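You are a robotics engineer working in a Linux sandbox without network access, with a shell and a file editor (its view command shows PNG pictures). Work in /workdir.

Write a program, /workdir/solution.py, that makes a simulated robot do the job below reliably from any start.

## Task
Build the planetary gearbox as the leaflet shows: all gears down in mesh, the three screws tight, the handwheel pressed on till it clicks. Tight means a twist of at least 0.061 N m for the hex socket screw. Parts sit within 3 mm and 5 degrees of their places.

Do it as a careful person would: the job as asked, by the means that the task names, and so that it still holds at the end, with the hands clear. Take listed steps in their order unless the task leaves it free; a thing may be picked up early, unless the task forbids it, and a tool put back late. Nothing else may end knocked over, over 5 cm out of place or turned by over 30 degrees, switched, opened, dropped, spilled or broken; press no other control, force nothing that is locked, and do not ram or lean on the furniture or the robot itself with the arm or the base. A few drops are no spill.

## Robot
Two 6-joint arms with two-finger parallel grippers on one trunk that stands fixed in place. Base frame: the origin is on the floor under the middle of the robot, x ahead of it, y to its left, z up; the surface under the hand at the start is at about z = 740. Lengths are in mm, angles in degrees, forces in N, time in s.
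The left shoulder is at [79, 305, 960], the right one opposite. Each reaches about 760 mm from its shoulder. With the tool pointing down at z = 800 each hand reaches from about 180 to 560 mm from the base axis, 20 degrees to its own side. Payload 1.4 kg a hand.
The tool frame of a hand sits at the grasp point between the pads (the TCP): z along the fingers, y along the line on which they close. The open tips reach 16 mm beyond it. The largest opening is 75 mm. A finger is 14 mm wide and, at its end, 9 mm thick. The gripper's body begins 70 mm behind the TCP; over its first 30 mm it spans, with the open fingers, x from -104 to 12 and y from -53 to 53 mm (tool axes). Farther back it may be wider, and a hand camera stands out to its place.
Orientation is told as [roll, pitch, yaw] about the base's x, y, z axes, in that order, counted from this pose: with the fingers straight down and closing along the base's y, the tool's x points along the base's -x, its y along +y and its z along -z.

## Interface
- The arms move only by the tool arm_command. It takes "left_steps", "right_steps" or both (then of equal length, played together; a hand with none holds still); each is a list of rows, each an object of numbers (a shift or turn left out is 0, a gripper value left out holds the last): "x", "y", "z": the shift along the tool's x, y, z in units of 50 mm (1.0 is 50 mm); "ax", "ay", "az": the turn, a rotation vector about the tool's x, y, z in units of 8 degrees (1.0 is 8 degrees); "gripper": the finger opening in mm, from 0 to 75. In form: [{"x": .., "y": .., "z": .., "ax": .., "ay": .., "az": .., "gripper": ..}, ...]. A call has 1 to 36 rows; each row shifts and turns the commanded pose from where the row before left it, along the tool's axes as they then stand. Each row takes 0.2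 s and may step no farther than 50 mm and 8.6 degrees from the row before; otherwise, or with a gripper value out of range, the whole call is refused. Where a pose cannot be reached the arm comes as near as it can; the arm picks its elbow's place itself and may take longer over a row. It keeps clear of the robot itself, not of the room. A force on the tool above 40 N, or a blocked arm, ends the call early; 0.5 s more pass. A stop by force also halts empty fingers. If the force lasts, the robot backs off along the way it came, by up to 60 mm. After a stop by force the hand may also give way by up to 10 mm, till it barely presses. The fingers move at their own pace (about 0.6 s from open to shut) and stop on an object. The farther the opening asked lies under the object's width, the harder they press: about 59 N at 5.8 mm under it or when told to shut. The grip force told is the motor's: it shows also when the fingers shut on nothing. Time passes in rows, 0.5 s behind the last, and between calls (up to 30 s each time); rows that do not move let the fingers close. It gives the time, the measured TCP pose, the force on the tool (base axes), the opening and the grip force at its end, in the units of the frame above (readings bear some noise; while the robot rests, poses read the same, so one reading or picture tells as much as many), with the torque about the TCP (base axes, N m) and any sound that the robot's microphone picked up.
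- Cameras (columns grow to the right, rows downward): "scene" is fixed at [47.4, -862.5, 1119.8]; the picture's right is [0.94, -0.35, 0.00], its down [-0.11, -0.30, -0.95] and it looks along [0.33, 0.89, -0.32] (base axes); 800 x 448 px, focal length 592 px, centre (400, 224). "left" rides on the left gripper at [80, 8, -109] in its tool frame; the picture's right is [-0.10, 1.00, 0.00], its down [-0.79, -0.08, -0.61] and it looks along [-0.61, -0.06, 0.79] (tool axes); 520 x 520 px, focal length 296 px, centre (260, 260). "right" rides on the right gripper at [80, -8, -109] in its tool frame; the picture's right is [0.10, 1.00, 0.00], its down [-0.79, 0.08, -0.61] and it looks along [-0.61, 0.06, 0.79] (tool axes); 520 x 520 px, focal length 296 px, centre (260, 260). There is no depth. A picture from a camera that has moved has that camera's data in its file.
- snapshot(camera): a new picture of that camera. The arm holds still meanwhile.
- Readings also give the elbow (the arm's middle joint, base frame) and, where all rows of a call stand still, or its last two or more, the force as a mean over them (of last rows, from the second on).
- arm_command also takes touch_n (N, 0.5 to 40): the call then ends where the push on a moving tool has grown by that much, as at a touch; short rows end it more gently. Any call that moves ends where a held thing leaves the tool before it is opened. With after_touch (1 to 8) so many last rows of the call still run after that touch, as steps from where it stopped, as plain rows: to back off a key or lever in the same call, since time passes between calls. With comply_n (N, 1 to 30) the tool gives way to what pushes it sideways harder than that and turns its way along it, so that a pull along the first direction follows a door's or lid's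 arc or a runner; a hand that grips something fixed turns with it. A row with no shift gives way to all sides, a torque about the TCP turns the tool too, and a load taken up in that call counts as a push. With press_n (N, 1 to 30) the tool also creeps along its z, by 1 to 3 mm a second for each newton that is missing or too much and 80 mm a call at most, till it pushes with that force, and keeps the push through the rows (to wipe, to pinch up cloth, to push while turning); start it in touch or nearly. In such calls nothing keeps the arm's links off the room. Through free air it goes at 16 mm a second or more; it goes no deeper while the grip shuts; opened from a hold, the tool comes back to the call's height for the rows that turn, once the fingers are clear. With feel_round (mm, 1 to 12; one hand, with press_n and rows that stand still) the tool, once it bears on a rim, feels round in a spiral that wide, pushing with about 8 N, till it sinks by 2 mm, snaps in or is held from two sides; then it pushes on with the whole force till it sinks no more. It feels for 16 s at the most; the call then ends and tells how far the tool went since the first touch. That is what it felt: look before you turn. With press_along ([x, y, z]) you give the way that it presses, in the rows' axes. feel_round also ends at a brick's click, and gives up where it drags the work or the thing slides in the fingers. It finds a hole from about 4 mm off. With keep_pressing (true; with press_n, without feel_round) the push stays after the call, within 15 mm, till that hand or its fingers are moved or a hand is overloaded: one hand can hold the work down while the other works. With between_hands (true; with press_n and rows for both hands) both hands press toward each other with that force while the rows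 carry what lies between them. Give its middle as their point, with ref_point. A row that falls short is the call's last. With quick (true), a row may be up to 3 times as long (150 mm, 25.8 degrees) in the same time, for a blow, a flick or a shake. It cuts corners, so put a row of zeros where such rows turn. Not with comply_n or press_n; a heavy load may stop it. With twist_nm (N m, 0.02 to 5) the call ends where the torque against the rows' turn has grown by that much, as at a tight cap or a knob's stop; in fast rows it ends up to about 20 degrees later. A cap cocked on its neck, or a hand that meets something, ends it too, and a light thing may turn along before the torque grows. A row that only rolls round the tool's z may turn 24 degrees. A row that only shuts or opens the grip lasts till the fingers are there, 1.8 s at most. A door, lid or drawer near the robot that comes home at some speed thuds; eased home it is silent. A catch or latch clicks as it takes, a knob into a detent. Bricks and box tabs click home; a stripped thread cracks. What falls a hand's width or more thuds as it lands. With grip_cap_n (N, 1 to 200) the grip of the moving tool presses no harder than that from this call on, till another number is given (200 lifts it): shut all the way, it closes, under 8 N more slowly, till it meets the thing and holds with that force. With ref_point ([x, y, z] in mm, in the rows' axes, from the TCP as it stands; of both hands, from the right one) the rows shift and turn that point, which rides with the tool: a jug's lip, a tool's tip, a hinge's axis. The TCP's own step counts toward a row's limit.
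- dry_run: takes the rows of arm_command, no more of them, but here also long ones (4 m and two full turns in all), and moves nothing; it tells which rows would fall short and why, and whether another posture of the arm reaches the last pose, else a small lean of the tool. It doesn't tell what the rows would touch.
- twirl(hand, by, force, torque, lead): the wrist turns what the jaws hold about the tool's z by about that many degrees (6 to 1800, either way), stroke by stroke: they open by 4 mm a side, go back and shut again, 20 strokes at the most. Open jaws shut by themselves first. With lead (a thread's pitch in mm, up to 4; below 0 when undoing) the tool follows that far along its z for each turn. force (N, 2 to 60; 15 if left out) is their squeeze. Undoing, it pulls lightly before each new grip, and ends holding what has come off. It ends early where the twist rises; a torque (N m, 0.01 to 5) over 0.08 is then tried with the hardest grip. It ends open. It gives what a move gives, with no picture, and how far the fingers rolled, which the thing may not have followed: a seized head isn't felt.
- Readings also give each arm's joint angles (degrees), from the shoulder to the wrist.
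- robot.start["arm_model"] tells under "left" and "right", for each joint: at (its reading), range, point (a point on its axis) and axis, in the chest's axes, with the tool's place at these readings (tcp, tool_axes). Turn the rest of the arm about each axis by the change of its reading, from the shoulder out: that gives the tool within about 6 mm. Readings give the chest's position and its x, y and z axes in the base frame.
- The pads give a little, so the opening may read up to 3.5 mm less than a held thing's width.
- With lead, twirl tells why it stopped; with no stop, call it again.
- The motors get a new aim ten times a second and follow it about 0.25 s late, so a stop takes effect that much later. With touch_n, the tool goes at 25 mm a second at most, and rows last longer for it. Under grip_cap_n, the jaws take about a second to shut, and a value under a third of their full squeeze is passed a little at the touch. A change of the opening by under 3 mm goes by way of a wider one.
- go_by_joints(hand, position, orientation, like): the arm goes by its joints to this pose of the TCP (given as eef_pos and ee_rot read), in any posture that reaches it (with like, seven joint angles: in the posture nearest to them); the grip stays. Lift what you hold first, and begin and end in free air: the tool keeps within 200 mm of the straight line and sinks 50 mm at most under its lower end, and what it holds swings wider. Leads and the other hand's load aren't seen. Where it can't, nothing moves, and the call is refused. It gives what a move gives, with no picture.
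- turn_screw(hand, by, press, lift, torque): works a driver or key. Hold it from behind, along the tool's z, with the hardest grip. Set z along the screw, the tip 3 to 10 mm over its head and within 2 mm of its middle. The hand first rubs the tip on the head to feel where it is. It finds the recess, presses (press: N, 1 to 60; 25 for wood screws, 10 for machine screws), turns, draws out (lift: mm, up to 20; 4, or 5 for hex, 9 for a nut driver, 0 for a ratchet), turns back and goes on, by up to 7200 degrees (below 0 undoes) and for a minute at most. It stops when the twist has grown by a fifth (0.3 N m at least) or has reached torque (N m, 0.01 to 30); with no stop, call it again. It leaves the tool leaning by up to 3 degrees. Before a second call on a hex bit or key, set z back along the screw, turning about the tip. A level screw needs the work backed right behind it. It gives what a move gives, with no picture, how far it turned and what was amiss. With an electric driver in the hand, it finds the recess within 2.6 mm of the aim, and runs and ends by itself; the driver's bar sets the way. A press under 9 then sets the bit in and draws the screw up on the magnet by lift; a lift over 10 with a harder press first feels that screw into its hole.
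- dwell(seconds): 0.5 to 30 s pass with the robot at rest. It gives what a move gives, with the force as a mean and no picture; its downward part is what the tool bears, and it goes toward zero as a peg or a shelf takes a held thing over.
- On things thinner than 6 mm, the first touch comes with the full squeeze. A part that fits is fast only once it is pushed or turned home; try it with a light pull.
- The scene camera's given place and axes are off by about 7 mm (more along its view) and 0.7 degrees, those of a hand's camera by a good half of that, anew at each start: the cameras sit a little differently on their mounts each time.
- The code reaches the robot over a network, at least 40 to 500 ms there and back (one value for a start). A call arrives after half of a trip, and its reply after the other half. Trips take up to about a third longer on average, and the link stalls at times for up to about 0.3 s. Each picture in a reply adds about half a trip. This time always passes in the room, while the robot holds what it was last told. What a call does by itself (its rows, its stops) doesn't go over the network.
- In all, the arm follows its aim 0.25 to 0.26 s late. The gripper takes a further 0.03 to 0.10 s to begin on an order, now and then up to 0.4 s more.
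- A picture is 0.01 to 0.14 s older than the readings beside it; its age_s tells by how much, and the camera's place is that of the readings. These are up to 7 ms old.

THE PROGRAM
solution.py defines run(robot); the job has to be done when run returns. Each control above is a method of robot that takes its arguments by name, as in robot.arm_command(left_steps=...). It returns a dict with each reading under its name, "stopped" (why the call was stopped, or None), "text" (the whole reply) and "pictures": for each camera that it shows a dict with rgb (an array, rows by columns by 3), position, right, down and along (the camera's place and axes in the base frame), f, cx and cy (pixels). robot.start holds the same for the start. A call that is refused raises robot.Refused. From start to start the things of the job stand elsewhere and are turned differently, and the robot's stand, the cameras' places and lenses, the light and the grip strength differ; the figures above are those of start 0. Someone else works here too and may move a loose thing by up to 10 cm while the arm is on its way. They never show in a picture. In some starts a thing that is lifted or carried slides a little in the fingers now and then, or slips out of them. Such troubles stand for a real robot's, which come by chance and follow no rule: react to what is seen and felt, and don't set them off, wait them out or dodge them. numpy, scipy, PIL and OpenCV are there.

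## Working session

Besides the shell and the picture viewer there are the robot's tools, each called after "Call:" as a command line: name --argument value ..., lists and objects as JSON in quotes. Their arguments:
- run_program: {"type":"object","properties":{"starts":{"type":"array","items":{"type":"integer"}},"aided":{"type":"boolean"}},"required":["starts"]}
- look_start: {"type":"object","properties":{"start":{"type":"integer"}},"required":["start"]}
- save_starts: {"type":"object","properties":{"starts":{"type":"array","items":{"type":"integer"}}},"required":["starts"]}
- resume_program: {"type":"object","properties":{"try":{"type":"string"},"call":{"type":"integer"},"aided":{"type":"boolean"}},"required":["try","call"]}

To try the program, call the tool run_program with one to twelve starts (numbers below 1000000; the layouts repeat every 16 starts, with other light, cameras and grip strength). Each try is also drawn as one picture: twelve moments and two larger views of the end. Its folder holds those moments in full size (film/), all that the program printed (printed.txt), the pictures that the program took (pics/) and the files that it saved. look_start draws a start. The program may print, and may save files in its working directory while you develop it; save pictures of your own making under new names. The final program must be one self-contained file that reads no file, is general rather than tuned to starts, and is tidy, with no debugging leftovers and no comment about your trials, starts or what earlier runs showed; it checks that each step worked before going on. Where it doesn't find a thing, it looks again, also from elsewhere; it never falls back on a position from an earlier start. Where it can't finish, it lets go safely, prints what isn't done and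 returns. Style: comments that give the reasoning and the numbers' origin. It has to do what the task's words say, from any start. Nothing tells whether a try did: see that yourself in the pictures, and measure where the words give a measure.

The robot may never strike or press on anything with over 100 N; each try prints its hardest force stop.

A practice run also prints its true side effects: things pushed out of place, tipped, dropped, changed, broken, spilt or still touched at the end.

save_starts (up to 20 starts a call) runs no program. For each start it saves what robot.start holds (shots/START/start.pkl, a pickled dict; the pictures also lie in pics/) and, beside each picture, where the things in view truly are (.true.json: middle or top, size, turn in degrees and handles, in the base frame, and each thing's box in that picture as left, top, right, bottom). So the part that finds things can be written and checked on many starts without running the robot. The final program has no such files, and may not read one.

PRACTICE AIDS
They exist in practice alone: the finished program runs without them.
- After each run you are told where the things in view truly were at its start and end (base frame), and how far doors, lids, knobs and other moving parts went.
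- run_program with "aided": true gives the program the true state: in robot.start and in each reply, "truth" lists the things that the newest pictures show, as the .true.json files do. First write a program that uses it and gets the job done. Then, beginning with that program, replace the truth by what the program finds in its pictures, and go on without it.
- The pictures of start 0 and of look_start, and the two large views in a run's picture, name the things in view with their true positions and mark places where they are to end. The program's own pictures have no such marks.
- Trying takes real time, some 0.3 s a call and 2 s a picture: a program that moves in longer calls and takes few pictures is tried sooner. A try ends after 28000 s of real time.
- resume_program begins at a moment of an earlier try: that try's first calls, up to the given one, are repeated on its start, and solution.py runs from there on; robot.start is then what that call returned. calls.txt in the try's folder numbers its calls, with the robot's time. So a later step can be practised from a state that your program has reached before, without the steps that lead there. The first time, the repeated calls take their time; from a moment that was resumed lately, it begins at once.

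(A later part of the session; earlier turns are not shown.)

```bash
cd /workdir; cat src/40_hand.py src/50_room.py
```

```text
# ---------------------------------------------------------------- the arms
# Friction makes each joint stop short of its command (degrees, measured from the readings).
TRAIL_DOWN = np.array([0.35, 0.65, 0.35, -0.35, 0.0, 0.0])       # on a straight way down
TRAIL_UP = np.array([0.0, -0.8, -0.85, 0.6, 0.0, 0.0])
FRICTION = np.array([0.35, 0.72, 0.6, 0.47, 0.4, 0.4])           # half the difference between the two
SAG = np.array([0.0, -0.07, -0.25, 0.12, 0.0, 0.0])              # their mean
SWING_BACK = 1.0                # the first joint comes from this far aside, so that it always trails the same way
SWING_PLAY = 0.17               # its gear's play to either side, which the readings do not show
STIFFNESS = np.array([40.0, 40.0, 40.0, 10.0, 10.0, 10.0])      # N m per radian, from pressing on the bench
# The robot keeps the corners of the gripper's body and of its camera ahead of these x (found by dry runs).
BODY_CORNERS = np.array([[x, y, z] for x in (12, -104) for y in (-53, 53) for z in (-70, -100)] + [[96, 0, -122]], float)
BODY_LIMITS = np.array([174.0] * 8 + [112.0])
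STAND_FRONT, STAND_TOP = 170.0, 900.0       # lower down, the stand reaches farther out toward the camera


class Hand:
    """One arm. Poses given to and by it are true ones: the readings, corrected by the calibration."""

    def __init__(self, robot, name):
        self.robot, self.name = robot, name
        self.side = 1 if name == "right" else -1
        self.offsets, self.mount = np.zeros(6), camera_mount(self.side)
        self.fingers, self.sightings = None, []
        self.gains = np.ones(3, np.float32)     # they take out its camera's colour cast
        self.thing = self.hold = None       # the part that it holds, and the tool's pose in that part's frame
        self.first_hold = None              # that pose as the first picture showed it
        self.q, self.play, self.heard = None, 0.0, ""
        self.read(robot.start)
        self.aim = self.q.copy()            # the commanded joint angles
        self.trail = TRAIL_DOWN             # how far they lay beyond the readings after the last way down
        self.touching = False

    def read(self, reply):
        self.reply = reply
        axes = Rotation.from_euler("xyz", reply[self.name + "_ee_rot"], degrees=True).as_matrix() @ DOWN
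        q = inverse(Pose(reply[self.name + "_eef_pos"], axes), self.side)
        if q is None:
            q = np.delete(reply[self.name + "_joint angles"], 2)
        if self.q is not None:
            self.play = np.clip(q[0] - self.q[0], -SWING_PLAY, SWING_PLAY)
        q[0] -= self.play
        self.q = q
        self.opening = reply[self.name + "_opening"]
        self.force = np.array(reply[self.name + "_force"])
        self.heard += str(reply.get("heard") or "")
        note("  heard", reply["heard"]) if reply.get("heard") else 0
        return reply

    def true_pose(self, q):
        return forward(q + self.offsets, self.side)

    @property
    def pose(self):
        return self.true_pose(self.q)

    @property
    def part(self):
        """The pose of the held part."""
        return self.pose @ self.hold.inverse()

    def load(self, tool):
        """Solids that cover the held part, if any, with the tool at this pose."""
        return [] if self.thing is None else self.thing.kind.solids(tool @ self.hold.inverse(), 1)

    def holds(self):
        """Whether the part is still there; the pads give by up to 3.5 mm."""
        return self.opening > GRIPS[self.thing.kind].width - 4.5

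    def joints(self, pose):
        """The readings at which the tool truly has this pose, or None."""
        q = inverse(pose, self.side)
        return None if q is None else q - self.offsets

    def spare(self, pose):
        """How far a pose is from being out of reach: degrees of a joint, or half the mm to the robot's stand."""
        q = self.joints(pose)
        if q is None:
            return -90.0
        corners = forward(q, self.side).at(BODY_CORNERS)
        gaps = [*(corners[:, 0] - BODY_LIMITS), max(corners[-1, 0] - STAND_FRONT, corners[-1, 2] - STAND_TOP)]
        return min(leeway(q), float(min(gaps)) / 2)

    def outward(self, place):
        """The yaw at which the camera lies between this place and the arm's first axis."""
        return heading(place - shoulder(self.side))

    def look(self):
        return View(self, self.robot.snapshot(camera=self.name)["pictures"][self.name])

    def send(self, aims, grip=None, **options):
        """Command these joint angles one row each, in as many calls as it takes."""
        for first in range(0, len(aims), 36):
            rows, last = [], forward(self.aim, self.side)
            for aim in aims[first:first + 36]:
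                pose = forward(aim, self.side)
                shift, turned = last.R.T @ (pose.p - last.p) / 50, turn_vector(last.R.T @ pose.R) / 8
                rows.append(dict(zip(("x", "y", "z", "ax", "ay", "az"), map(float, [*shift, *turned]))))
                if grip is not None:
                    rows[-1]["gripper"] = float(grip)
                last, self.aim = pose, np.array(aim)
            reply = self.read(self.robot.arm_command(**{self.name + "_steps": rows}, **options))
            if reply["stopped"] or "short" in reply["text"]:
                self.aim = self.q.copy()        # the robot has set its commanded pose to the measured one
                note("  cut", reply["stopped"], [line[:200] for line in reply["text"].split("\n") if "short" in line]) if not (reply["stopped"] and "twist_nm" in options) else 0
                if reply["stopped"] and "twist_nm" not in options:
                    raise Trouble(reply["stopped"])
                break
        return reply

    def jump(self, aim):
        """Command joint angles outright; rows only add to the last command, so their errors pile up."""
        pose = forward(aim, self.side)
        angles = Rotation.from_matrix(pose.R @ DOWN).as_euler("xyz", degrees=True)
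        try:
            self.read(self.robot.go_by_joints(hand=self.name, position=pose.p.tolist(), orientation=angles.tolist(),
                                              like=np.insert(aim, 2, 0).tolist()))
            self.aim = np.array(aim)
        except self.robot.Refused:
            note("jump refused", aim)
            self.send(self.rows_to(self.aim, aim, 15.0))

    def rows_to(self, start, goal, step):
        """Joint angles on the way from one set to another, at most step mm and 8 degrees apart."""
        a, b = forward(start, self.side), forward(goal, self.side)
        way = [forward(start + (goal - start) * share, self.side) for share in np.linspace(0, 1, 9)]
        length = 8 * max(np.linalg.norm(u.p - v.p) for u, v in zip(way, way[1:]))
        angle = 8 * max(np.linalg.norm(turn_vector(u.R.T @ v.R)) for u, v in zip(way, way[1:]))
        count = int(np.ceil(max(length / step, angle / 8, 1)))
        aims = []
        for share in np.arange(1, count + 1) / count:
            q = start + (goal - start) * share
            pose = forward(q, self.side)
            # Joint space never leaves the reach; short ways are made straight, long ones level.
            straight = a.p + (b.p - a.p) * share
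            place = straight if flat(b.p - a.p) < 60 else np.append(pose.p[:2], straight[2])
            better = inverse(Pose(place, pose.R), self.side)
            aims.append(better if leeway(better) > 0 else q)
        return aims

    def go(self, *poses, step=30.0, grip=None, rest=1):
        """Move through these poses; friction leaves the tool up to about 8 mm short."""
        aims = [self.aim]
        for pose in poses:
            goal = self.joints(pose)
            if leeway(goal) < -2:
                raise Trouble("a place is out of reach")
            aims += self.rows_to(aims[-1], np.clip(goal, LOWEST, HIGHEST), step)
        return self.send(aims[1:] + [aims[-1]] * rest, grip)

    def set_grip(self, opening, **options):
        return self.send([self.aim], opening, **options)

    def toward(self, q, place):
        """Joint angles like q, but with the TCP at this place; the last two joints and the pitch are kept."""
        ways = np.array([[0, 0, 0, 0, 0, 0], [1, 0, 0, 0, 0, 0], [0, 1, 0, -1, 0, 0], [0, 0, 1, -1, 0, 0]], float)
        for _ in range(5):
            places = self.true_pose(q + 0.01 * ways).p
            slopes = (places[1:] - places[0]).T * 100
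            q = q + np.clip(np.linalg.lstsq(slopes, place - places[0], rcond=0.02)[0], -15, 15) @ ways[1:]
        return q

    def lifted(self, q, height):
        return self.toward(q, self.true_pose(q).p + UP * height)

    def descend(self, goal, beyond=0.0, height=32.0):
        """Come straight down to a pose, and go on beyond it unless something is in the way.

        The joints stick and slip in short moves. Only on a long, steady way down do they trail by the
        same amount each time, so each correction is made by going up and coming down again.
        """
        wanted = self.joints(goal)
        if leeway(wanted) < 0:
            raise Trouble("a place is out of reach")
        if self.touching or self.pose.p[2] < goal.p[2] + 5:
            self.rise(goal.p[2] + height / 2 - self.pose.p[2])
        aim = self.lifted(wanted, height) - [SWING_BACK, 0, 0, 0, 0, 0]
        for joint in (4, 5):
            error = wanted[joint] - self.q[joint]
            aim[joint] = wanted[joint] + np.sign(error) * FRICTION[joint] if abs(error) > 0.4 else self.q[joint]
        self.jump(aim)
        # What the wrist's last joints still lack is made up for by the others.
        wanted[4:] = self.q[4:]
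        wanted = self.toward(wanted, goal.p)
        heights = np.linspace(height, -beyond, 1 + int(np.ceil((height + beyond) / 3.5)))[1:]
        aims = [self.lifted(wanted, z) + self.trail for z in heights]
        self.send(aims + aims[-1:])
        self.touching = beyond > 0
        if not self.touching and self.pose.p[2] < goal.p[2] + 4:
            self.trail = self.trail + 0.6 * (self.aim - self.q - self.trail) * [1, 1, 1, 1, 0, 0]
            self.trail = TRAIL_DOWN + np.clip(self.trail - TRAIL_DOWN, -0.6, 0.6)

    def thrust(self, q, force):
        """How far the command must lie beyond these joint angles to push straight down with this force."""
        levers = (self.true_pose(q).p[2] - self.true_pose(q + 0.01 * np.eye(6)).p[:, 2]) / np.radians(0.01) / 1000
        return np.degrees(force * levers / STIFFNESS)

    def press(self, depth, force):
        """Go on straight down by this depth from where the tool stands, and push there."""
        wanted = self.lifted(self.q, -depth)
        aims = self.rows_to(self.aim, wanted + self.trail + self.thrust(wanted, force), 4.0)
        self.touching = True
        return self.send(aims + aims[-1:])

    def follow(self, poses, push, **options):
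        """Move through close poses with each joint's friction made up for, and push down meanwhile."""
        aims, last = [self.aim], self.q
        for pose in poses:
            q = self.joints(pose)
            lead = FRICTION * np.clip((q - last) / 0.15, -1, 1)
            aims += self.rows_to(aims[-1], q + SAG + lead + self.thrust(q, push), 20.0)
            last = q
        self.touching = True
        return self.send(aims[1:], **options)

    def swivel(self, centre, angles, push, **options):
        """Turn the tool about the upright through a point, by each of these angles from where it stands."""
        hold = Pose(centre).inverse() @ self.pose
        return self.follow([Pose(centre, rz(angle)) @ hold for angle in angles], push, **options)

    def rise(self, height, step=10.0, grip=None):
        """Go straight up from where the tool stands."""
        level = self.q + TRAIL_UP + [self.play, 0, 0, 0, 0, 0]
        aims = self.rows_to(self.aim, level, 15.0)
        self.touching = False
        return self.send(aims + self.rows_to(level, self.lifted(level, max(height, 1)), step), grip)

    @property
    def twist(self):
        """The torque (N m) with which the work resists a clockwise turn; the wrist's friction is in it."""
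        return float(self.reply[self.name + "_moment"][2])

    def ease(self):
        """Take the push off, without moving."""
        aim = self.q + 0.5 * self.trail
        return self.send(self.rows_to(self.aim, aim, 10.0))

# ---------------------------------------------------------------- free room

def along_line(corners, spacing):
    """Points on a chain of straight lines, at most spacing apart."""
    corners = np.array(corners, float)
    return np.vstack([np.linspace(a, b, 2 + int(np.linalg.norm(b - a) / spacing)) for a, b in zip(corners, corners[1:])])


@lru_cache(maxsize=64)
def gripper_points(*openings):
    """Points on the gripper's underside in the tool frame (from the description and from pictures)."""
    points = []
    for opening, sign in product(openings, (1, -1)):
        for tip, knee, root in ((0, 0, 0), (7, 10, 25)):
            edge = [(7, root, -53), (7, knee, -18), (6, tip, TIP), (-6, tip, TIP), (-21, tip, -1), (-62, knee, -38),
                    (-100, knee, -66)]
            points.append((along_line(edge, 5) + [0, opening / 2, 0]) * [1, sign, 1])
    for z in (-68, -100):
        points.append(along_line([(12, -50, z), (12, 50, z), (-104, 50, z), (-104, -50, z), (12, -50, z)], 10))
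    points.append(along_line([(-45, -50, -68), (-45, 50, -68)], 10))
    points.append(circle(90, -150, 36) - [TCP_FROM_WRIST[0], 0, 0])                 # the wrist's motor
    for y in (-18, 0, 18):                                                          # the camera on its bar
        points.append(along_line([(10, y / 2, -117), (64, y, -117), (80, y, -106), (96, y, -122)], 8))
    return np.vstack(points)


class Room:
    """What stands on the bench, as upright blocks with rounded corners, and the leaflets behind them."""

    def __init__(self, backdrop, base, board):
        self.backdrop, self.board = backdrop, board
        self.blocks = np.zeros((0, 8))
        self.add_base(base)
        self.add_board(board)

    def add(self, pose, top, radius=0.0, at=(0, 0), half=(0, 0), hollow=-1e3):
        """A block in the frame of a pose: a box of these half sizes, grown by radius, with a round hollow."""
        block = [*pose.at([*at, top]), np.radians(pose.yaw), *half, radius, hollow]
        self.blocks = np.vstack([self.blocks, block])

    def add_part(self, kind, pose):
        if kind is KEEPER:
            for angle in POST_ANGLES:
                self.add(pose @ Pose([0, 0, 0], rz(angle)), kind.height, 8, (23, 0), (23, 0))
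        elif kind is RING:
            self.add(pose, kind.height, kind.radius, hollow=46)
        elif kind is SUN:
            self.add(pose, 14, kind.radius)
            self.add(pose, kind.height, 5)
        else:
            self.add(pose, kind.height, kind.radius)

    def add_base(self, base):
        self.add(base, DISC_TOP, DISC_RADIUS)
        self.add(base, POST_TOP, 3)
        for angle in POST_ANGLES:
            self.add(base, POST_TOP, 4, polar(POST_CIRCLE, angle)[:2])

    def add_board(self, board):
        self.add(board, BOARD_TOP, 0, (-9, 71.5), (48, 104.5))
        self.add(board, HOLDER_TOP, 10.5)
        self.add(board, HANDLE_TOP, 0, half=(36, 10))
        for peg in PEGS:
            self.add(board, PEG_SHOULDER, 6, peg)
            self.add(board, PEG_TOP, 3.5, peg)

    def gaps(self, points, floor=0.0):
        """Distance from each point to the nearest thing that is higher than floor; below 0 inside it."""
        blocks = self.blocks[self.blocks[:, 2] > floor + 0.5]
        x, y, top, yaw, half_x, half_y, radius, hollow = blocks.T
        dx, dy = points[:, :1] - x, points[:, 1:2] - y
        u = np.abs(dx * np.cos(yaw) + dy * np.sin(yaw)) - half_x
        v = np.abs(dy * np.cos(yaw) - dx * np.sin(yaw)) - half_y
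        beside = np.hypot(np.maximum(u, 0), np.maximum(v, 0)) + np.minimum(np.maximum(u, v), 0) - radius
        beside, above = np.maximum(beside, hollow - np.hypot(dx, dy)), points[:, 2:] - top
        gaps = np.hypot(np.maximum(beside, 0), np.maximum(above, 0)) + np.minimum(np.maximum(beside, above), 0)
        # The leaflets lean back by about 32 degrees from the upright.
        before = np.interp(points[:, 1], *self.backdrop) - points[:, 0]
        return np.minimum(gaps.min(1), 0.85 * before + 0.53 * (points[:, 2] - TABLE))

    def hides(self, eye, thing):
        """Whether the key or its holder stands between a camera and a thing."""
        x, y, z = self.board.inverse().at(np.linspace(thing.at([0, 0, 7]), eye, 60)).T
        handle = (np.abs(x) < 42) & (np.abs(y) < 16) & (z > HANDLE_BOTTOM - 6) & (z < HANDLE_TOP + 6)
        return bool(np.any(handle | (np.hypot(x, y) < 14) & (z < HOLDER_TOP + 3)))

    def clearance(self, tool, openings, floor=0.0):
        """How free a gripper is at this pose. Its upper parts are less well known and must keep farther off."""
        points = gripper_points(*openings)
        return float(np.min(self.gaps(tool.at(points), floor) - 5 * ramp(points[:, 2], -20, -60)))


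class Bench:
    """A map of where the views show bare wood, and where the white leaflets begin behind the parts."""
    STEP, MIDDLE, HALF = 5.0, Pose([600, 0, TABLE]), 700

    def __init__(self, views):
        def laid_flat(view, mask):
            return view.from_above(mask.astype(np.float32) * view.free, self.MIDDLE, self.HALF, self.STEP)
        seen = sum(laid_flat(view, view.free) for view in views)
        self.wood = sum(laid_flat(view, view.tinted(wood)) for view in views) / np.maximum(seen, 1)
        paper = sum(laid_flat(view, view.tinted(white) > 0.9 * wood_level(view)) for view in views)
        ticks = np.arange(len(seen)) * self.STEP - self.HALF
        sheets = (paper > self.wood * seen) & (ticks + self.MIDDLE.p[0] > 400)
        sheets = cv2.morphologyEx(sheets.astype(np.uint8), cv2.MORPH_CLOSE, np.ones((7, 7)))
        sheets = cv2.morphologyEx(sheets, cv2.MORPH_OPEN, np.ones((15, 7)))         # wider than any part
        front = np.argmax(sheets, 1)
        # A leaflet stands on the bench; pale floor beyond the bench's end has no wood before it.
        standing = sheets.any(1) & (self.wood[np.arange(len(front)), front - 8] > 0.5)
        standing = cv2.blur(standing[:, None].astype(np.float32), (1, 21))[:, 0] > 0.45
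        front = np.where(standing & sheets.any(1), ticks[front] + self.MIDDLE.p[0], 1200.0)
        self.backdrop = ticks, cv2.erode(front[:, None], np.ones((5, 1)))[:, 0] - self.STEP

    def bare(self, points):
        return np.nan_to_num(sample(self.wood, (points[..., :2] - self.MIDDLE.p[:2] + self.HALF) / self.STEP))
```

```bash
cd /workdir; cat src/55_grasp.py src/60_job.py
```

```text
# ---------------------------------------------------------------- grasps

class Grip:
    """How a kind of part is held: where on the part, how wide it is there, and how high the fingertips end."""

    def __init__(self, width, tips, gap, at=0.0, ways=(0.0,), straddle=None):
        self.width, self.tips, self.at, self.ways = width, tips, at, ways
        self.opening = straddle or width + 2 * gap      # wide enough for the tips to reach the ground beside it


# at is the distance from the part's middle along its x; ways are the tool's yaws in the part's frame.
GRIPS = {
    BEARING: Grip(22, 0.5, 5),
    SUN: Grip(9.6, 16.5, 7, straddle=42),       # by the shaft: the teeth must stay free
    PLANET: Grip(39, 1.5, 6),                   # the pads close on two teeth each
    RING: Grip(10.5, 2, 7, 51.7, (90, -90)),    # by its wall; it is wider than the gripper
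    KEEPER: Grip(16, 0.7, 6, 23),               # across an arm, with the hub toward the camera
    SCREW: Grip(8.5, 10.3, 7),                  # by the head
    LYING: Grip(8.5, 0.5, 7, -2.7, (0, 180)),   # by the head, so that the shank sticks out past the fingers
    HANDWHEEL: Grip(33, 1.5, 7),
}
LEANS = (0, 7, -7, 14, -14, -21, 21, 28, 35, 42, 45, 48)
BUILDING_LEAN = 21              # with more, the camera sees too little of a seat
LYING_LEAN = 42                 # with less, the gripper's body is in the way once a lying screw is upright
HOVER = 45.0


def tips_height(kind, lean):
    """How far above a part's underside the fingers end. A steep lean only moves a screw, and takes it deeper."""
    return 4.0 if kind is SCREW and lean > BUILDING_LEAN else GRIPS[kind].tips


def holding(kind, yaw, lean):
    """The tool's pose in a part's frame."""
    grip = GRIPS[kind]
    # A leaning finger ends in a corner 6.5 mm off its middle, and should meet the part 3 mm above that.
    height = tips_height(kind, lean) + TIP * np.cos(np.radians(lean)) + 6.5 * abs(np.sin(np.radians(lean)))
    back = (height - grip.tips - 3) * np.tan(np.radians(lean))
    return Pose(polar(-back, yaw, height) + [grip.at, 0, 0], tool_axes(yaw, lean))


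def alike(kind, pose):
    """All the poses in which a part looks the same."""
    return [pose @ Pose([0, 0, 0], rz(angle)) for angle in np.arange(0, 360, kind.period or 10)]


def nearest_alike(kind, pose, yaw):
    return pose @ Pose([0, 0, 0], rz(yaw - pose.yaw + wrap(pose.yaw - yaw, kind.period or 1e-3)))


def within_reach(hand, pose):
    """High poses reach less far, so they are drawn in toward the shoulder."""
    for _ in range(25):
        if leeway(hand.joints(pose)) > 1:
            break
        pose = pose.moved(polar(-8, hand.outward(pose.p)))
    return pose


def vantage(hand, target, swing, ahead, height, lean):
    """A pose from which the camera looks at a target; as near to the wanted one as the arm gets, or None."""
    yaw = hand.outward(target) + swing
    place = target + polar(ahead, yaw, height)
    for _ in range(40):
        pose = Pose(place, tool_axes(yaw, lean))
        if hand.spare(pose) > 5:
            return pose
        if leeway(hand.joints(pose)) > 5:
            place = place + [10, 0, 0]          # too near the robot's stand
        else:
            place = place - polar(10, hand.outward(place))
            lean = min(lean + 1.5, 25)
            yaw = heading(target - place + polar(110, yaw))
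    return None


def cheapest(options, cost_of):
    """The lowest total cost and its option. Options come as (known part of the cost, option)."""
    best = np.inf, None
    for known, option in sorted(options, key=lambda pair: pair[0]):
        if known >= best[0] - 0.05:
            break
        cost = known + cost_of(option)
        if cost < best[0]:
            best = cost, option
    return best


def twist(hand, tool):
    """What it costs to have the wrist turned away from its middle."""
    return 0.4 * (wrap(tool.yaw + 180 - hand.outward(tool.p)) / 90) ** 2


def effort(hand, room, tool, openings, floor):
    """How awkward a tool pose and the way down to it are; infinite where they are not possible."""
    spare = hand.spare(tool)
    if spare > 2:
        spare = min(spare, hand.spare(tool.moved(UP * (HOVER + 10))))
    if spare <= 2:
        return np.inf
    clear = room.clearance(tool, openings, floor)
    if clear < -1:
        return np.inf
    return 3 * ramp(spare, 14, 2) ** 2 + 6 * ramp(clear, 6, -1) ** 2


def best_pick(hand, room, thing, lean, way):
    """The least effort to take a thing with this lean, and the thing's pose that goes with it."""
    hold, grip = holding(thing.kind, way, lean), GRIPS[thing.kind]

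    def cost_of(pose):
        tool = pose @ hold
        cost = effort(hand, room, tool.moved(-UP * tips_height(thing.kind, lean)), (grip.width, grip.opening), pose.p[2])
        if cost < np.inf:
            cost += sum(0.7 * room.hides((tool @ hand.mount).p + UP * rise, pose) for rise in (0, HOVER))
        return cost
    return cheapest([(twist(hand, pose @ hold), pose) for pose in alike(thing.kind, thing.pose)], cost_of)


def viewpoint(hand, room, thing, tool, opening):
    """The pose nearest to this one from which the camera sees a thing past the key."""
    for swing, rise in sorted(product(range(-120, 121, 20), (0, 30, 60)), key=lambda step: abs(step[0]) + step[1]):
        pose = Pose(thing.p + UP * rise, rz(swing)) @ Pose(-thing.p) @ tool
        if not room.hides((pose @ hand.mount).p, thing) and (
                swing == rise == 0 or hand.spare(pose) > 3 and room.clearance(pose, (opening,)) > 12):
            return pose
    return tool


def best_place(hand, room, kind, seats, hold, floor=0.0):
    """The least effort to set a held part on one of these seats, and that seat as the part should lie."""
    openings = GRIPS[kind].width, GRIPS[kind].width + 7
    return cheapest([(twist(hand, pose @ hold), pose) for seat in seats for pose in alike(kind, seat)],
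                    lambda pose: effort(hand, room, pose @ hold, openings, floor))


def clear_way(hand, room, goal, opening, load=None):
    """Poses that lead the hand to a goal, as low as the things on the bench allow; load: points in the tool frame."""
    start = hand.pose
    points = gripper_points(opening)[::3]
    points = points if load is None else np.vstack([points, load])
    ways = []
    for z in range(int(min(start.p[2], goal.p[2])), 975, 15):
        way = [within_reach(hand, Pose([*pose.p[:2], max(z, pose.p[2])], pose.R)) for pose in (start, goal)]
        if min(leeway(hand.joints(pose)) for pose in way) < -2:
            continue
        aims = hand.rows_to(hand.joints(way[0]), hand.joints(way[1]), 20)
        # On its way the tool sags by up to 12 mm and cuts the corners.
        clear = min(room.gaps(hand.true_pose(q).at(points) - UP * 12).min() for q in aims)
        if clear > 12:
            return way
        ways.append((clear, way))
    if not ways or max(clear for clear, _ in ways) < 0:
        raise Trouble("there is no clear way")
    return max(ways, key=lambda way: way[0])[1]

# ---------------------------------------------------------------- the bench

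class Thing:
    """A part and where it is: on the bench, or once it is built in, in the base's frame."""

    def __init__(self, kind, pose):
        self.kind, self.pose = kind, pose
        self.askew = False          # it does not lie flat, so it cannot be built in as it is taken
        self.turned = 0.0           # degrees that a screw has been driven in
        self.tight = False


# Wide pictures are taken from these places of the right hand (x, y, yaw); the left hand's are mirrored.
LOOKOUTS = ((250, -130, 25), (390, -90, 25), (440, -250, 0), (400, -400, -15), (250, -380, -10))
OTHER_LOOKOUTS = ((280, -230, 0), (310, -70, 50), (430, -150, -30), (470, -300, 45), (410, -430, 35), (300, -450, 15))


class Survey:
    """Calibrates the arms, and keeps track of where everything is."""

    def __init__(self, robot):
        self.robot = robot
        self.hands = [Hand(robot, "right"), Hand(robot, "left")]
        self.start_views = {hand: View(hand, robot.start["pictures"][hand.name]) for hand in self.hands}
        self.views = []                 # the wide pictures in which parts are looked for
        self.base = self.board = self.bench = self.area = None
        self.loose, self.built, self.failed_picks = [], [], []

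    def placed(self, kind):
        return [thing for thing in self.built if thing.kind is kind]

    def room(self, without=None):
        room = Room(self.bench.backdrop, self.base, self.board)
        for thing in self.loose:
            if thing is not without:
                room.add_part(thing.kind, thing.pose)
        for thing in self.built:
            if thing is not without:
                room.add_part(thing.kind, self.base @ thing.pose)
        return room

    def handle(self):
        """A solid that covers the key's handle."""
        return self.board.at(list(product((-39, 39), (-13, 13), (HANDLE_BOTTOM - 3, HANDLE_TOP + 3))))

    def dark_solids(self, thing):
        """Solids that cover what stands near a screw and could pass for a piece of it."""
        board = list(product(np.add(BOARD_SIDES[:2], (-2, 2)), np.add(BOARD_SIDES[2:], (-2, 2)), (0, BOARD_TOP)))
        solids = [self.handle(), self.board.at(board), self.board.at(np.vstack([circle(13, 0), circle(13, HOLDER_TOP)])),
                  self.base.at(np.vstack([circle(DISC_RADIUS + 2, 0), circle(DISC_RADIUS + 2, DISC_TOP)]))]
        near = [other for other in self.loose if other is not thing and flat(other.pose.p - thing.pose.p) < 100]
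        return solids + [solid for other in near if other.kind is not KEEPER for solid in other.kind.solids(other.pose, 1.5)]

    @staticmethod
    def parking(hand):
        return Pose([270, -380 * hand.side, 950], tool_axes(0))

    def park(self, hand):
        here = hand.pose
        if here.p[2] < 900:
            hand.go(within_reach(hand, Pose([*here.p[:2], 925], here.R)))
        hand.go(self.parking(hand), step=45, rest=0)

    def first_look(self, hand):
        """Wide pictures from the bench's near edge, where nothing tall stands; they also show the fingers."""
        views = [self.start_views[hand]]
        for x, y, yaw in ((265, 380, -10), (265, 260, 0), (275, 140, 15)):
            hand.go(Pose([x, -y * hand.side, 935], tool_axes(yaw * hand.side)), step=45, rest=2)
            views.append(hand.look())
        hand.gains = wood_gains(views)
        for view in views:
            view.balance(hand.gains)
        hand.fingers = views[0], finger_edges(views)
        calibrate([hand], Pose([0, 0, TABLE]))
        self.views += views
        return views

    def wide_look(self, hand, lookouts, height=945):
        """Pictures of the bench from above, with shut fingers, which hide less."""
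        views = []
        for x, y, yaw in lookouts:
            pose = within_reach(hand, Pose([x, y * hand.side, height], tool_axes(yaw * hand.side, 3)))
            hand.go(pose, step=45, grip=0, rest=2)
            views.append(hand.look())
        self.views += views
        return views

    def sight_base(self, view, near=None):
        """Add a view of the bare base to its hand's calibration, if it shows well."""
        view.update()
        place, score = spot_base(view, near, 260 if near is None else 120)
        base = fit_base(view, Pose(place), doubt=10, tilt_doubt=3, find_yaw=True) if score > 0.45 else None
        if base is None or base.posts_seen < 2 or base.rim_points < 45:
            return False
        view.hand.sightings.append((view.q, view.camera.inverse() @ base))
        self.base = calibrate([hand for hand in self.hands if hand.sightings], self.base or
                              Pose([*base.p[:2], TABLE], rz(base.yaw)))
        return True

    def study_base(self, hand):
        """Look at the base from several sides and heights, which tells the arm's joint offsets apart."""
        for swing, ahead, height, lean in ((0, 20, 170, 0), (-50, 40, 130, 0), (-85, 30, 90, 0), (0, 45, 90, 0),
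                                           (50, 40, 130, 0), (85, 30, 90, 0), (0, -20, 150, 20)):
            pose = vantage(hand, self.base.p, swing, ahead, height, lean)
            if pose is not None:
                hand.go(pose, grip=75, rest=2)
                self.views.append(hand.look())
                self.sight_base(self.views[-1], self.base.p)
                note("base", hand.name, swing, pose.p, len(hand.sightings), hand.offsets, self.base.p, self.base.yaw)

    def survey(self):
        """The readings are off by degrees, so both arms are first calibrated against the base and the parts."""
        self.park(self.hands[1])
        for hand in self.hands:
            any(self.sight_base(view) for view in self.first_look(hand)[::-1])
            if self.base is None and hand is self.hands[-1]:
                any(self.sight_base(view) for view in self.wide_look(hand, OTHER_LOOKOUTS))
            self.park(hand)
        if self.base is None:
            any(self.sight_base(view) for view in self.wide_look(self.hands[0], OTHER_LOOKOUTS))
        if self.base is None:
            raise Trouble("the base was not found")
        for hand in self.hands:
            self.study_base(hand)
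            self.wide_look(hand, LOOKOUTS)
            self.park(hand)
        for view in self.views:
            view.update()
        keep("survey", dict(state=freeze(self), views=[frozen_view(v) for v in self.views]))
        self.refine()
        self.bench = Bench(self.views)
        self.take_stock()
        self.area = cv2.convexHull(np.float32([thing.pose.p[:2] for thing in self.loose] + [self.base.p[:2]]))

    def refine(self):
        """Parts that show from several places carry the calibration over to the rest of the bench."""
        marks = []
        for kind in (SUN, PLANET, RING, KEEPER, SCREW, HANDWHEEL):
            for best in self.seen(kind, TABLE, 30)[:kind.count]:
                marks.append([(pose.view, pose.at([0, 0, kind.middle])) for pose in best.group if pose.share > 0.8])
        self.base = calibrate(self.hands, self.base, [mark for mark in marks if len(mark) > 1])
        for view in self.views:
            view.update()

    def seen(self, kind, z, within):
        return agree([pose for view in self.views for pose in sightings(view, kind, z)], within)

    def take_stock(self):
        """Find the board and the loose parts in the wide pictures."""
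        bearings = self.seen(BEARING, TABLE + BOARD_TOP, 12)
        self.board = self.find_board(bearings[:3]) or self.board
        if self.board is None:
            raise Trouble("the board with the key was not found")
        self.loose = []
        for kind in sorted(PARTS, key=lambda kind: -kind.radius):
            found = [Thing(kind, pose) for pose in self.seen(kind, TABLE, 10 + kind.radius / 4)
                     if self.plausible(kind, pose)]
            if kind is BEARING:
                found += [Thing(kind, pose) for pose in bearings if self.on_board(pose.p)]
            if kind is SCREW:
                found = [self.judged(thing) for thing in found[:12]]
            kept = []
            for thing in sorted(found, key=lambda thing: -thing.pose.weight * 0.3 ** self.failures_at(thing)):
                if all(flat(thing.pose.p - other.pose.p) > 12 for other in kept):
                    kept.append(thing)
            self.loose += kept[:kind.count - len(self.placed(kind))]
        [note("stock", thing.kind.name, thing.pose.p, thing.pose.weight, thing.pose.yaw) for thing in self.loose]

    def judged(self, thing):
        """What a supposed screw turns out to be; one that many views showed counts for more."""
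        kind, pose = judge_screw(self.views, thing.pose, self.dark_solids(thing))
        pose.weight *= min(0.5 + thing.pose.weight / 4, 1)
        return Thing(kind, pose)

    def failures_at(self, thing):
        """How often nothing could be taken from a thing's place; it may only look like a part."""
        return sum(flat(place - thing.pose.p) < 12 for place in self.failed_picks)

    def on_board(self, place):
        x, y, _ = self.board.inverse().at(place)
        return BOARD_SIDES[0] < x < BOARD_SIDES[1] and BOARD_SIDES[2] < y < BOARD_SIDES[3]

    def plausible(self, kind, pose):
        """Pegs, holes and posts look like screws, but no part lies inside another thing."""
        return self.room().gaps(pose.at([[0, 0, 1.0]]))[0] > 0 and (kind.radius > 12 or len(pose.group) > 1)

    def find_board(self, bearings):
        """The board's pose, from the key's red handle and then from the board's own dark edges and pegs."""
        handles = self.seen(HANDLE, TABLE + HANDLE_BOTTOM, 25)
        if not handles or not (bearings or self.board):
            return None
        handle = handles[0]
        toward = self.board.at([0, 100, 0]) if self.board else np.median([pose.p for pose in bearings], 0)
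        guess = Pose([*handle.p[:2], TABLE], rz(handle.yaw + (0 if handle.inverse().at(toward)[1] > 0 else 180)))
        corners = guess.at(np.column_stack([box(*BOARD_SIDES), np.zeros(4)]))
        views = [view for view in self.views if view.shows(corners).sum() > 2]
        fits = []
        for view in sorted(views, key=lambda view: flat(view.camera.p - guess.p))[:4]:
            image, mask = view.tinted(dark), view.free_of([HANDLE.hull(handle)]).astype(np.float32)
            pose = BOARD.match(view, image, mask, guess, 20, 2.0, np.arange(-8, 8.1, 2))
            fits.append(BOARD.match(view, image, mask, pose, 3, 1.0, [-1, 0, 1]))
        fits = [pose for pose in fits if pose.score > 0.4]
        note("board", guess.p, guess.yaw, [(f.p, f.yaw, f.score) for f in fits])
        if not fits:
            return self.board or guess
        return Pose(np.median([pose.p for pose in fits], 0),
                    guess.R @ rz(np.median([wrap(pose.yaw - guess.yaw) for pose in fits])))

    def see_base(self, view, doubt=4.0, guess=None):
        """Correct the base's pose from a view; False if it is not there."""
        hidden, keepers, near = view.hand.load(view.tool), self.placed(KEEPER), guess or self.base
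        covers = [thing.kind.hull(near @ thing.pose, 1.5) for thing in self.placed(RING) + keepers]
        base = fit_base(view, near, hidden + covers, doubt, posts=not keepers, find_yaw=guess is not None)
        note(" base", None if base is None else (base.p - self.base.p, wrap(base.yaw - self.base.yaw), base.R[:2, 2] * 57.3, base.rim_points, base.posts_seen))
        if base is None or abs(base.p[2] - TABLE) > 8:
            return False
        yaw = base.yaw
        for keeper in keepers:          # it hides the posts, and tells the base's turn in their stead
            pose = KEEPER.fit(view, base @ keeper.pose, 2, hidden, any_yaw=False)
            if pose.score < 0.6 or abs(wrap(pose.yaw - base.yaw, 120)) > 3:
                pose = KEEPER.fit(view, base @ keeper.pose, 2, hidden)
            note(" keeper", (base.inverse() @ pose).p, wrap(pose.yaw - base.yaw, 120), pose.score, pose.share)
            if pose.score < 0.45:
                return False
            yaw = pose.yaw
        # The base looks the same every 120 degrees; it is taken to have turned the least.
        self.base = base @ Pose([0, 0, 0], rz(self.base.yaw + wrap(yaw - self.base.yaw, 120) - base.yaw))
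        return True

    def find_base(self, views):
        """Look for the base in these views, also where it may have been pushed to."""
        spots = [(*spot_base(view, self.base.p, 130, laden=True), view) for view in views]
        for place, score, view in sorted(spots, key=lambda spot: -spot[1])[:4]:
            note(" spot", place - self.base.p, score)
            if score > 0.35 and self.see_base(view, 12, Pose(place, self.base.R)):
                return True
        return False

    def look_again(self, closer):
        """Forget where the loose things were, and find them anew."""
        self.views = []
        for hand in self.hands:
            self.wide_look(hand, LOOKOUTS)
            self.wide_look(hand, OTHER_LOOKOUTS, 945 - 25 * min(closer, 1))
            self.park(hand)
        keep(f"look{int(self.hands[1].reply['time_s'])}", dict(state=freeze(self), views=[frozen_view(v) for v in self.views], built=[(t.kind.name, t.pose.p, t.pose.R) for t in self.built]))
        self.find_base(self.views)
        self.take_stock()
```

```bash
cd /workdir; sed -n 1,270p src/65_work.py
```

```text
# ---------------------------------------------------------------- the job
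# Heights of a part's underside in the base's frame: at rest, where it has to find its seat's mouth,
# and where it first meets anything. They were read from the arm when parts touched there.
HEIGHTS = {
    BEARING: (10.7, 28.0, 28.0),        # on a collar; the post
    SUN: (10.7, 21.0, 21.0),            # on a collar; the pin
    PLANET: (10.9, 17.7, 28.0),         # on its bearing; that bearing's rim; the post
    RING: (10.0, 22.0, 25.0),           # on the disc; the planets' teeth
    KEEPER: (26.5, 28.0, 48.7),         # the posts sink 1.5 mm into it; the sun's shaft
    SCREW: (28.5, 34.5, 34.5),          # on the mouth of a post's thread; the keeper
    HANDWHEEL: (39.0, 48.7, 48.7),      # clicked home; the sun's shaft
}
KEEPER_TOP = HEIGHTS[KEEPER][0] + KEEPER.height
# Where a part is aimed from try to try (mm along the camera's view and across it).
SEARCH = [(0, 0), (0, 0), (-0.7, 0), (0.7, 0), (0, 0.7), (0, -0.7), (-1.4, 0), (1.4, 0)]
PUSH = 4.0                      # N; enough to seat a part, and to keep the loose base from sliding
TOOTH_SEARCH = (0, 0, 0.2, -0.2, 0.4, -0.4, 0.1, -0.1, 0)       # shares of a pitch, after teeth stood on teeth
# An M5 screw goes 0.8 mm a turn, and its head of 5 mm starts 4 mm above the keeper: five turns.
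PITCH, HEAD_HEIGHT, HEAD_GAP = 0.8, 5.0, 4.0
HEAD_GRIP = 2.0                 # the tips end this far under the felt top, which lies 0.6 mm too low
SCREW_OPENING, SCREW_SQUEEZE = 20.0, 3.0        # openings round the head; the second gives 30 to 50 N
TIGHT = 0.09                    # N m beyond the wrist's friction: the task's 0.061 with room for the reading's noise


class Job(Survey):
    mesh = 0.0                  # the turn, in the base's frame, at which a planet meshes

    # ------------------------------------------------------------ moving parts

    def travel(self, hand, goal, opening=None):
        """Bring a hand to a pose over the bench, with the other one out of its way."""
        for other in self.hands:
            if other is not hand and flat(other.pose.p - self.parking(other).p) > 40:
                self.park(other)
        hand.trail = TRAIL_DOWN
        load = None if hand.thing is None else hand.thing.kind.hull(hand.hold.inverse())
        way = clear_way(hand, self.room(hand.thing), goal, round(max(hand.opening, opening or 0)), load)
        hand.go(way[0], step=20)
        hand.go(way[1], step=35, grip=opening)
        hand.go(goal, step=20)

    def refind(self, hand, thing, reach, any_yaw=False):
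        """Take a picture and correct a loose thing's pose, unless the key is in the way."""
        if self.room().hides((hand.pose @ hand.mount).p, thing.pose):
            return
        view = hand.look()
        hidden = self.dark_solids(thing) if thing.kind.tint is dark else [self.handle()]
        pose = thing.kind.fit(view, thing.pose, reach, hidden, any_yaw)
        if any_yaw and thing.kind.tint is dark:         # a screw may have fallen over
            kind, judged = judge_screw([view], pose, hidden, thing.kind)
            if kind is not thing.kind:
                thing.kind, pose = kind, kind.fit(view, judged, 2, hidden, any_yaw=False)
        note(" refind", thing.kind.name, pose.p - thing.pose.p, wrap(pose.yaw - thing.pose.yaw), pose.score, pose.share)
        snap(view, "find", thing.kind, pose)
        if pose.score < 0.55 or pose.share < 0.3:
            raise Trouble(f"the {thing.kind.name} is not where it was")
        thing.pose = nearest_alike(thing.kind, pose, thing.pose.yaw)
        if thing.kind is BEARING and self.on_board(thing.pose.p):
            self.see_pegs(view, thing, hidden + [BEARING.hull(thing.pose, 1)])

    def see_pegs(self, view, thing, hidden):
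        """A bearing on the board may lie flat, sit on a peg or lean on a peg's shoulder."""
        board = BOARD.match(view, view.tinted(dark), view.free_of(hidden).astype(np.float32), self.board, 5, 1.0, [-1, 0, 1])
        if board.score > 0.45:
            self.board = board
        pegs = self.board.at([[*peg, 0] for peg in PEGS])
        top = view.locate(view.project(thing.pose.at([0, 0, BEARING.height])), TABLE + PEG_SHOULDER + BEARING.height)
        if thing.pose.p[2] < TABLE + BOARD_TOP + 3 and min(map(flat, top - pegs)) < 6:
            thing.pose = Pose(top - UP * BEARING.height, thing.pose.R)
        # Lying flat, its middle is at least 17 mm from a peg's.
        thing.askew = 6 < min(map(flat, thing.pose.p - pegs)) < 16.5
        note(" pegs", min(map(flat, thing.pose.p - pegs)), thing.askew, board.score)

    def pick(self, hand, thing, lean, way):
        """Take a loose part; False if it turns out to lie otherwise than the grasp needs."""
        kind, grip, hold = thing.kind, GRIPS[thing.kind], holding(thing.kind, way, lean)
        over, tips = (thing.pose @ hold).moved(UP * HOVER), tips_height(kind, lean)
        lookout = viewpoint(hand, self.room(), thing.pose, over, grip.opening)
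        self.travel(hand, lookout, grip.opening)
        # From behind its head, a lying screw does not show where it points.
        self.refind(hand, thing, 15, any_yaw=kind is not LYING or lean <= BUILDING_LEAN)
        if thing.kind is not kind:
            return False
        if np.linalg.norm(lookout.p - over.p) + abs(wrap(lookout.yaw - over.yaw)) > 1:
            self.travel(hand, (thing.pose @ hold).moved(UP * HOVER))
        above = thing.pose.p[2] - TABLE - BOARD_TOP * self.on_board(thing.pose.p)
        for _ in range(3):
            # The open tips touch the ground beside the part: that tells its height better than any picture.
            touch = (thing.pose @ hold).moved(-UP * (above + tips))
            hand.descend(touch, beyond=7, height=HOVER - 5)
            error = hand.pose.p[2] - touch.p[2]
            note(" touch", hand.pose.p - touch.p, turn_vector(hand.pose.R @ touch.R.T), hand.force)
            if abs(error) < 6:
                thing.pose = thing.pose.moved(UP * error)
            self.refind(hand, thing, 6 + lean / 7)
            if abs(error) < 6:
                break
        else:
            raise Trouble("something lies beside the " + kind.name)
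        for _ in range(3):
            off = rz(-hand.pose.yaw) @ (hand.pose.p - (thing.pose @ hold).p)
            note(" at grasp", off)
            if abs(off[0]) < 2 and abs(off[1]) < min(grip.width / 6, 2.5) and abs(off[2]) < 2.2 + tips * (tips < 2):
                break
            hand.descend(thing.pose @ hold, height=30)
        if hand.touching:
            hand.ease()
        hand.set_grip(0)
        note(" shut", hand.opening, hand.reply[hand.name + "_finger_force"], ((thing.pose @ hold).inverse() @ hand.pose).p)
        hand.thing, hand.hold, hand.first_hold = thing, thing.pose.inverse() @ hand.pose, None
        self.see_held(hand.look(), 8)
        self.draw_clear(hand)
        hand.rise(35)
        return True

    def draw_clear(self, hand):
        """A standing screw topples at a touch, so a part beside one is drawn away before it is lifted."""
        thing = hand.thing
        rim = thing.pose.at([[*point, 1.0] for layer in thing.kind.layers for point in along_line(layer[2][0], 4)])
        if all(min(map(flat, rim - other.pose.p)) > 10 for other in self.loose if other.kind is SCREW and other is not thing):
            return
        room = self.room(thing)
        shift = max(circle(8, 0, 16), key=lambda shift: room.gaps(rim + shift).min())
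        note(" draw clear", shift, room.gaps(rim).min(), room.gaps(rim + shift).min())
        hand.follow([hand.pose.moved(shift * share) for share in np.linspace(0.2, 1, 5)], 0)

    def see_held(self, view, reach=6):
        """Correct the held part's place in the fingers."""
        hand = view.hand
        kind, before = hand.thing.kind, view.tool @ hand.hold.inverse()
        if not hand.holds():
            raise Trouble(f"the {kind.name} is not in the fingers")
        pose = kind.fit(view, before, reach, [self.handle()], any_yaw=False)
        snap(view, "held", kind, pose)
        note(" held", (view.tool.inverse() @ pose).p, rz(-view.tool.yaw - 180) @ (pose.p - before.p), wrap(pose.yaw - before.yaw), pose.score, pose.share, hand.opening)
        if pose.score < 0.55 or pose.share < 0.3:
            return
        if hand.first_hold is not None:
            # A part that seems to have come toward the camera has slid down: it lies farther along the line of sight.
            first = view.tool @ hand.first_hold.inverse()
            sight = pose.at([0, 0, kind.middle]) - view.camera.p
            sight /= -sight[2]
            pose = pose.moved(sight * (pose.p[2] - first.p[2]))
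            slid = (first.p - pose.p)[:2] @ sight[:2] / (flat(sight) ** 2 + 0.03)
            note("  SLID", slid) if slid > 1.8 else 0
            pose = pose.moved(sight * slid * (slid > 1.8))
        hand.hold = pose.inverse() @ view.tool
        hand.first_hold = hand.first_hold or hand.hold

    def let_go(self, hand):
        hand.ease()
        hand.set_grip(GRIPS[hand.thing.kind].width + 7)
        hand.thing = hand.hold = None
        hand.rise(50)

    def put_down(self, hand, taker=None):
        """Set the held part on a free place of the bench; taker is the grasp that is to take it from there."""
        thing = hand.thing
        spot = self.free_spot(thing, hand, taker)
        self.travel(hand, (spot @ hand.hold).moved(UP * 35))
        self.see_held(hand.look())
        hand.descend(spot @ hand.hold, beyond=7)
        note(" put down", spot.p, hand.part.p - spot.p, hand.force)
        thing.pose, thing.askew = Pose([*hand.part.p[:2], TABLE], rz(hand.part.yaw)), False
        self.let_go(hand)
        if thing.kind is LYING:         # it may have rolled
            self.refind(hand, thing, 15, any_yaw=True)

    # ------------------------------------------------------------ planning

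    def seats(self, kind):
        """Where a part of this kind may go next, in the base's frame; gears are turned so that they mesh."""
        # The ring turns 18/48 as far as a planet; a planet's tooth on its post's line meets a gap of the ring.
        axes = rz({PLANET: self.mesh, RING: self.mesh * 18 / 48}.get(kind, 0))
        rest = HEIGHTS[kind][0]
        places = [UP * rest] if kind.count == 1 else [polar(POST_CIRCLE, angle, rest) for angle in POST_ANGLES]
        return [Pose(place, axes) for place in places
                if all(flat(thing.pose.p - place) > 10 for thing in self.placed(kind))]

    def best_seat(self, hand, room, kind, hold):
        if kind is LYING:
            kind, hold = SCREW, STOOD_UP.inverse() @ hold
        seats = [self.base @ seat for seat in self.seats(kind)]
        return best_place(hand, room, kind, seats, hold, self.base.p[2] + HEIGHTS[kind][0])

    def free_spot(self, thing, giver, taker):
        """A bare place among the parts where one hand can set a thing down and a given grasp take it again."""
        kind, room = thing.kind, self.room(thing)
        hand, lean, way = taker or (giver, 0, GRIPS[kind].ways[0])
        grid = np.array([[x, y, TABLE] for x in range(220, 560, 15) for y in range(-450, 450, 15)])
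        gaps = room.gaps(grid + UP) - kind.radius
        bare = self.bench.bare(grid[:, None] + np.vstack([circle(kind.radius + 8, 0, 12), [[0, 0, 0]]])).mean(1)
        inside = np.array([cv2.pointPolygonTest(self.area, (float(x), float(y)), True) for x, y, _ in grid])
        reaches = [np.linalg.norm((grid - shoulder(arm.side))[:, :2], axis=1) for arm in (giver, hand)]
        rough = (4 * ramp(gaps, 45, 5) ** 2 + 3 * (1 - bare) + 3 * ramp(inside, 0, -40) + ramp(grid[:, 0], 280, 220)
                 + 2 * ramp(reaches[0], 380, 520) + 3 * ramp(reaches[1], 380, 500)
                 + np.linalg.norm(grid - self.base.p, axis=1) / 400)
        rough[(gaps < 5) | (inside < -40) | (bare < 0.4)] = np.inf
        options = []
        while rough.min() < np.inf and len(options) < 150:
            best = int(np.argmin(rough))
            options += [(rough[best], Pose(grid[best], rz(yaw))) for yaw in np.arange(0, kind.period or 1, 30)]
            rough[np.linalg.norm(grid - grid[best], axis=1) < 40] = np.inf

        def cost_of(spot):
            cost = best_place(giver, room, kind, [spot], giver.hold)[0]
            return cost if cost == np.inf else cost + best_pick(hand, room, Thing(kind, spot), lean, way)[0]
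        spot = cheapest(options, cost_of)[1]
        if spot is None:
            raise Trouble(f"there is no room to set the {kind.name} down")
        return best_place(giver, room, kind, [spot], giver.hold)[1]

    def plan(self, thing, relays):
        """The grasp (hand, lean, way) to take a part with, and the one that takes it over, if any.

        Where no grasp suits both its place and its seat, it is first set down where one does.
        """
        kind, room = thing.kind, self.room(thing)
        grasps = list(product(self.hands, LEANS, GRIPS[kind].ways))
        if kind is LYING:
            fitting = [(((lean - 45) / 4) ** 2, (hand, lean, way)) for hand, lean, way in grasps if lean >= LYING_LEAN and not way]
        else:
            fitting = [((lean / 10) ** 2, (hand, lean, way)) for hand, lean, way in grasps if abs(lean) <= BUILDING_LEAN]

        @lru_cache(maxsize=None)
        def placing(hand, lean, way):
            return self.best_seat(hand, room, kind, holding(kind, way, lean))[0]

        @lru_cache(maxsize=None)
        def picking(hand, lean, way):
            return best_pick(hand, room, thing, lean, way)
        onto, taker = cheapest(fitting, lambda grasp: placing(*grasp))
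        if taker is None:
            raise Trouble(f"no hand reaches the seat of the {kind.name}")
        direct, grasp = cheapest(fitting, lambda grasp: picking(*grasp)[0] + placing(*grasp))
        lift, giver = cheapest([((grasp[1] / 25) ** 2, grasp) for grasp in grasps], lambda grasp: picking(*grasp)[0])
        if giver is None:
            raise Trouble(f"no hand can take the {kind.name}")
        relay = direct > lift + onto + 3 * (1 + relays)
        grasp = giver if relay else grasp
        note("==", kind.name, thing.pose.p, "relay" if relay else "direct", grasp[0].name, grasp[1], picking(*grasp)[0], onto, direct, lift, "t", max(hand.reply["time_s"] for hand in self.hands))
        thing.pose = picking(*grasp)[1]
        return grasp, taker if relay else None

    def fetch(self, thing):
        """Take a loose part so that it can be built in; tells the hand."""
        for relays in range(5):
            (hand, lean, way), taker = self.plan(thing, relays)
            self.failed_picks.append(thing.pose.p)
            picked = self.pick(hand, thing, lean, way)
            self.failed_picks.pop()
            if picked and taker is None and not thing.askew:
                return hand
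            if picked:
                self.put_down(hand, taker)
        raise Trouble(f"the {thing.kind.name} could not be brought to its seat")

    # ------------------------------------------------------------ building

    def sighted(self, view, thing, reach):
        """A built part's pose as this view shows it, in the base's frame."""
        pose = self.base @ thing.pose
        hidden = view.hand.load(view.tool)
        for other in self.built:
            place = self.base @ other.pose
            if other is not thing and other.kind is not BEARING and thing.kind in (SUN, PLANET) and (
                    other.kind is RING or flat(place.p - view.camera.p) < flat(pose.p - view.camera.p)):
                hidden = hidden + other.kind.solids(place)
```

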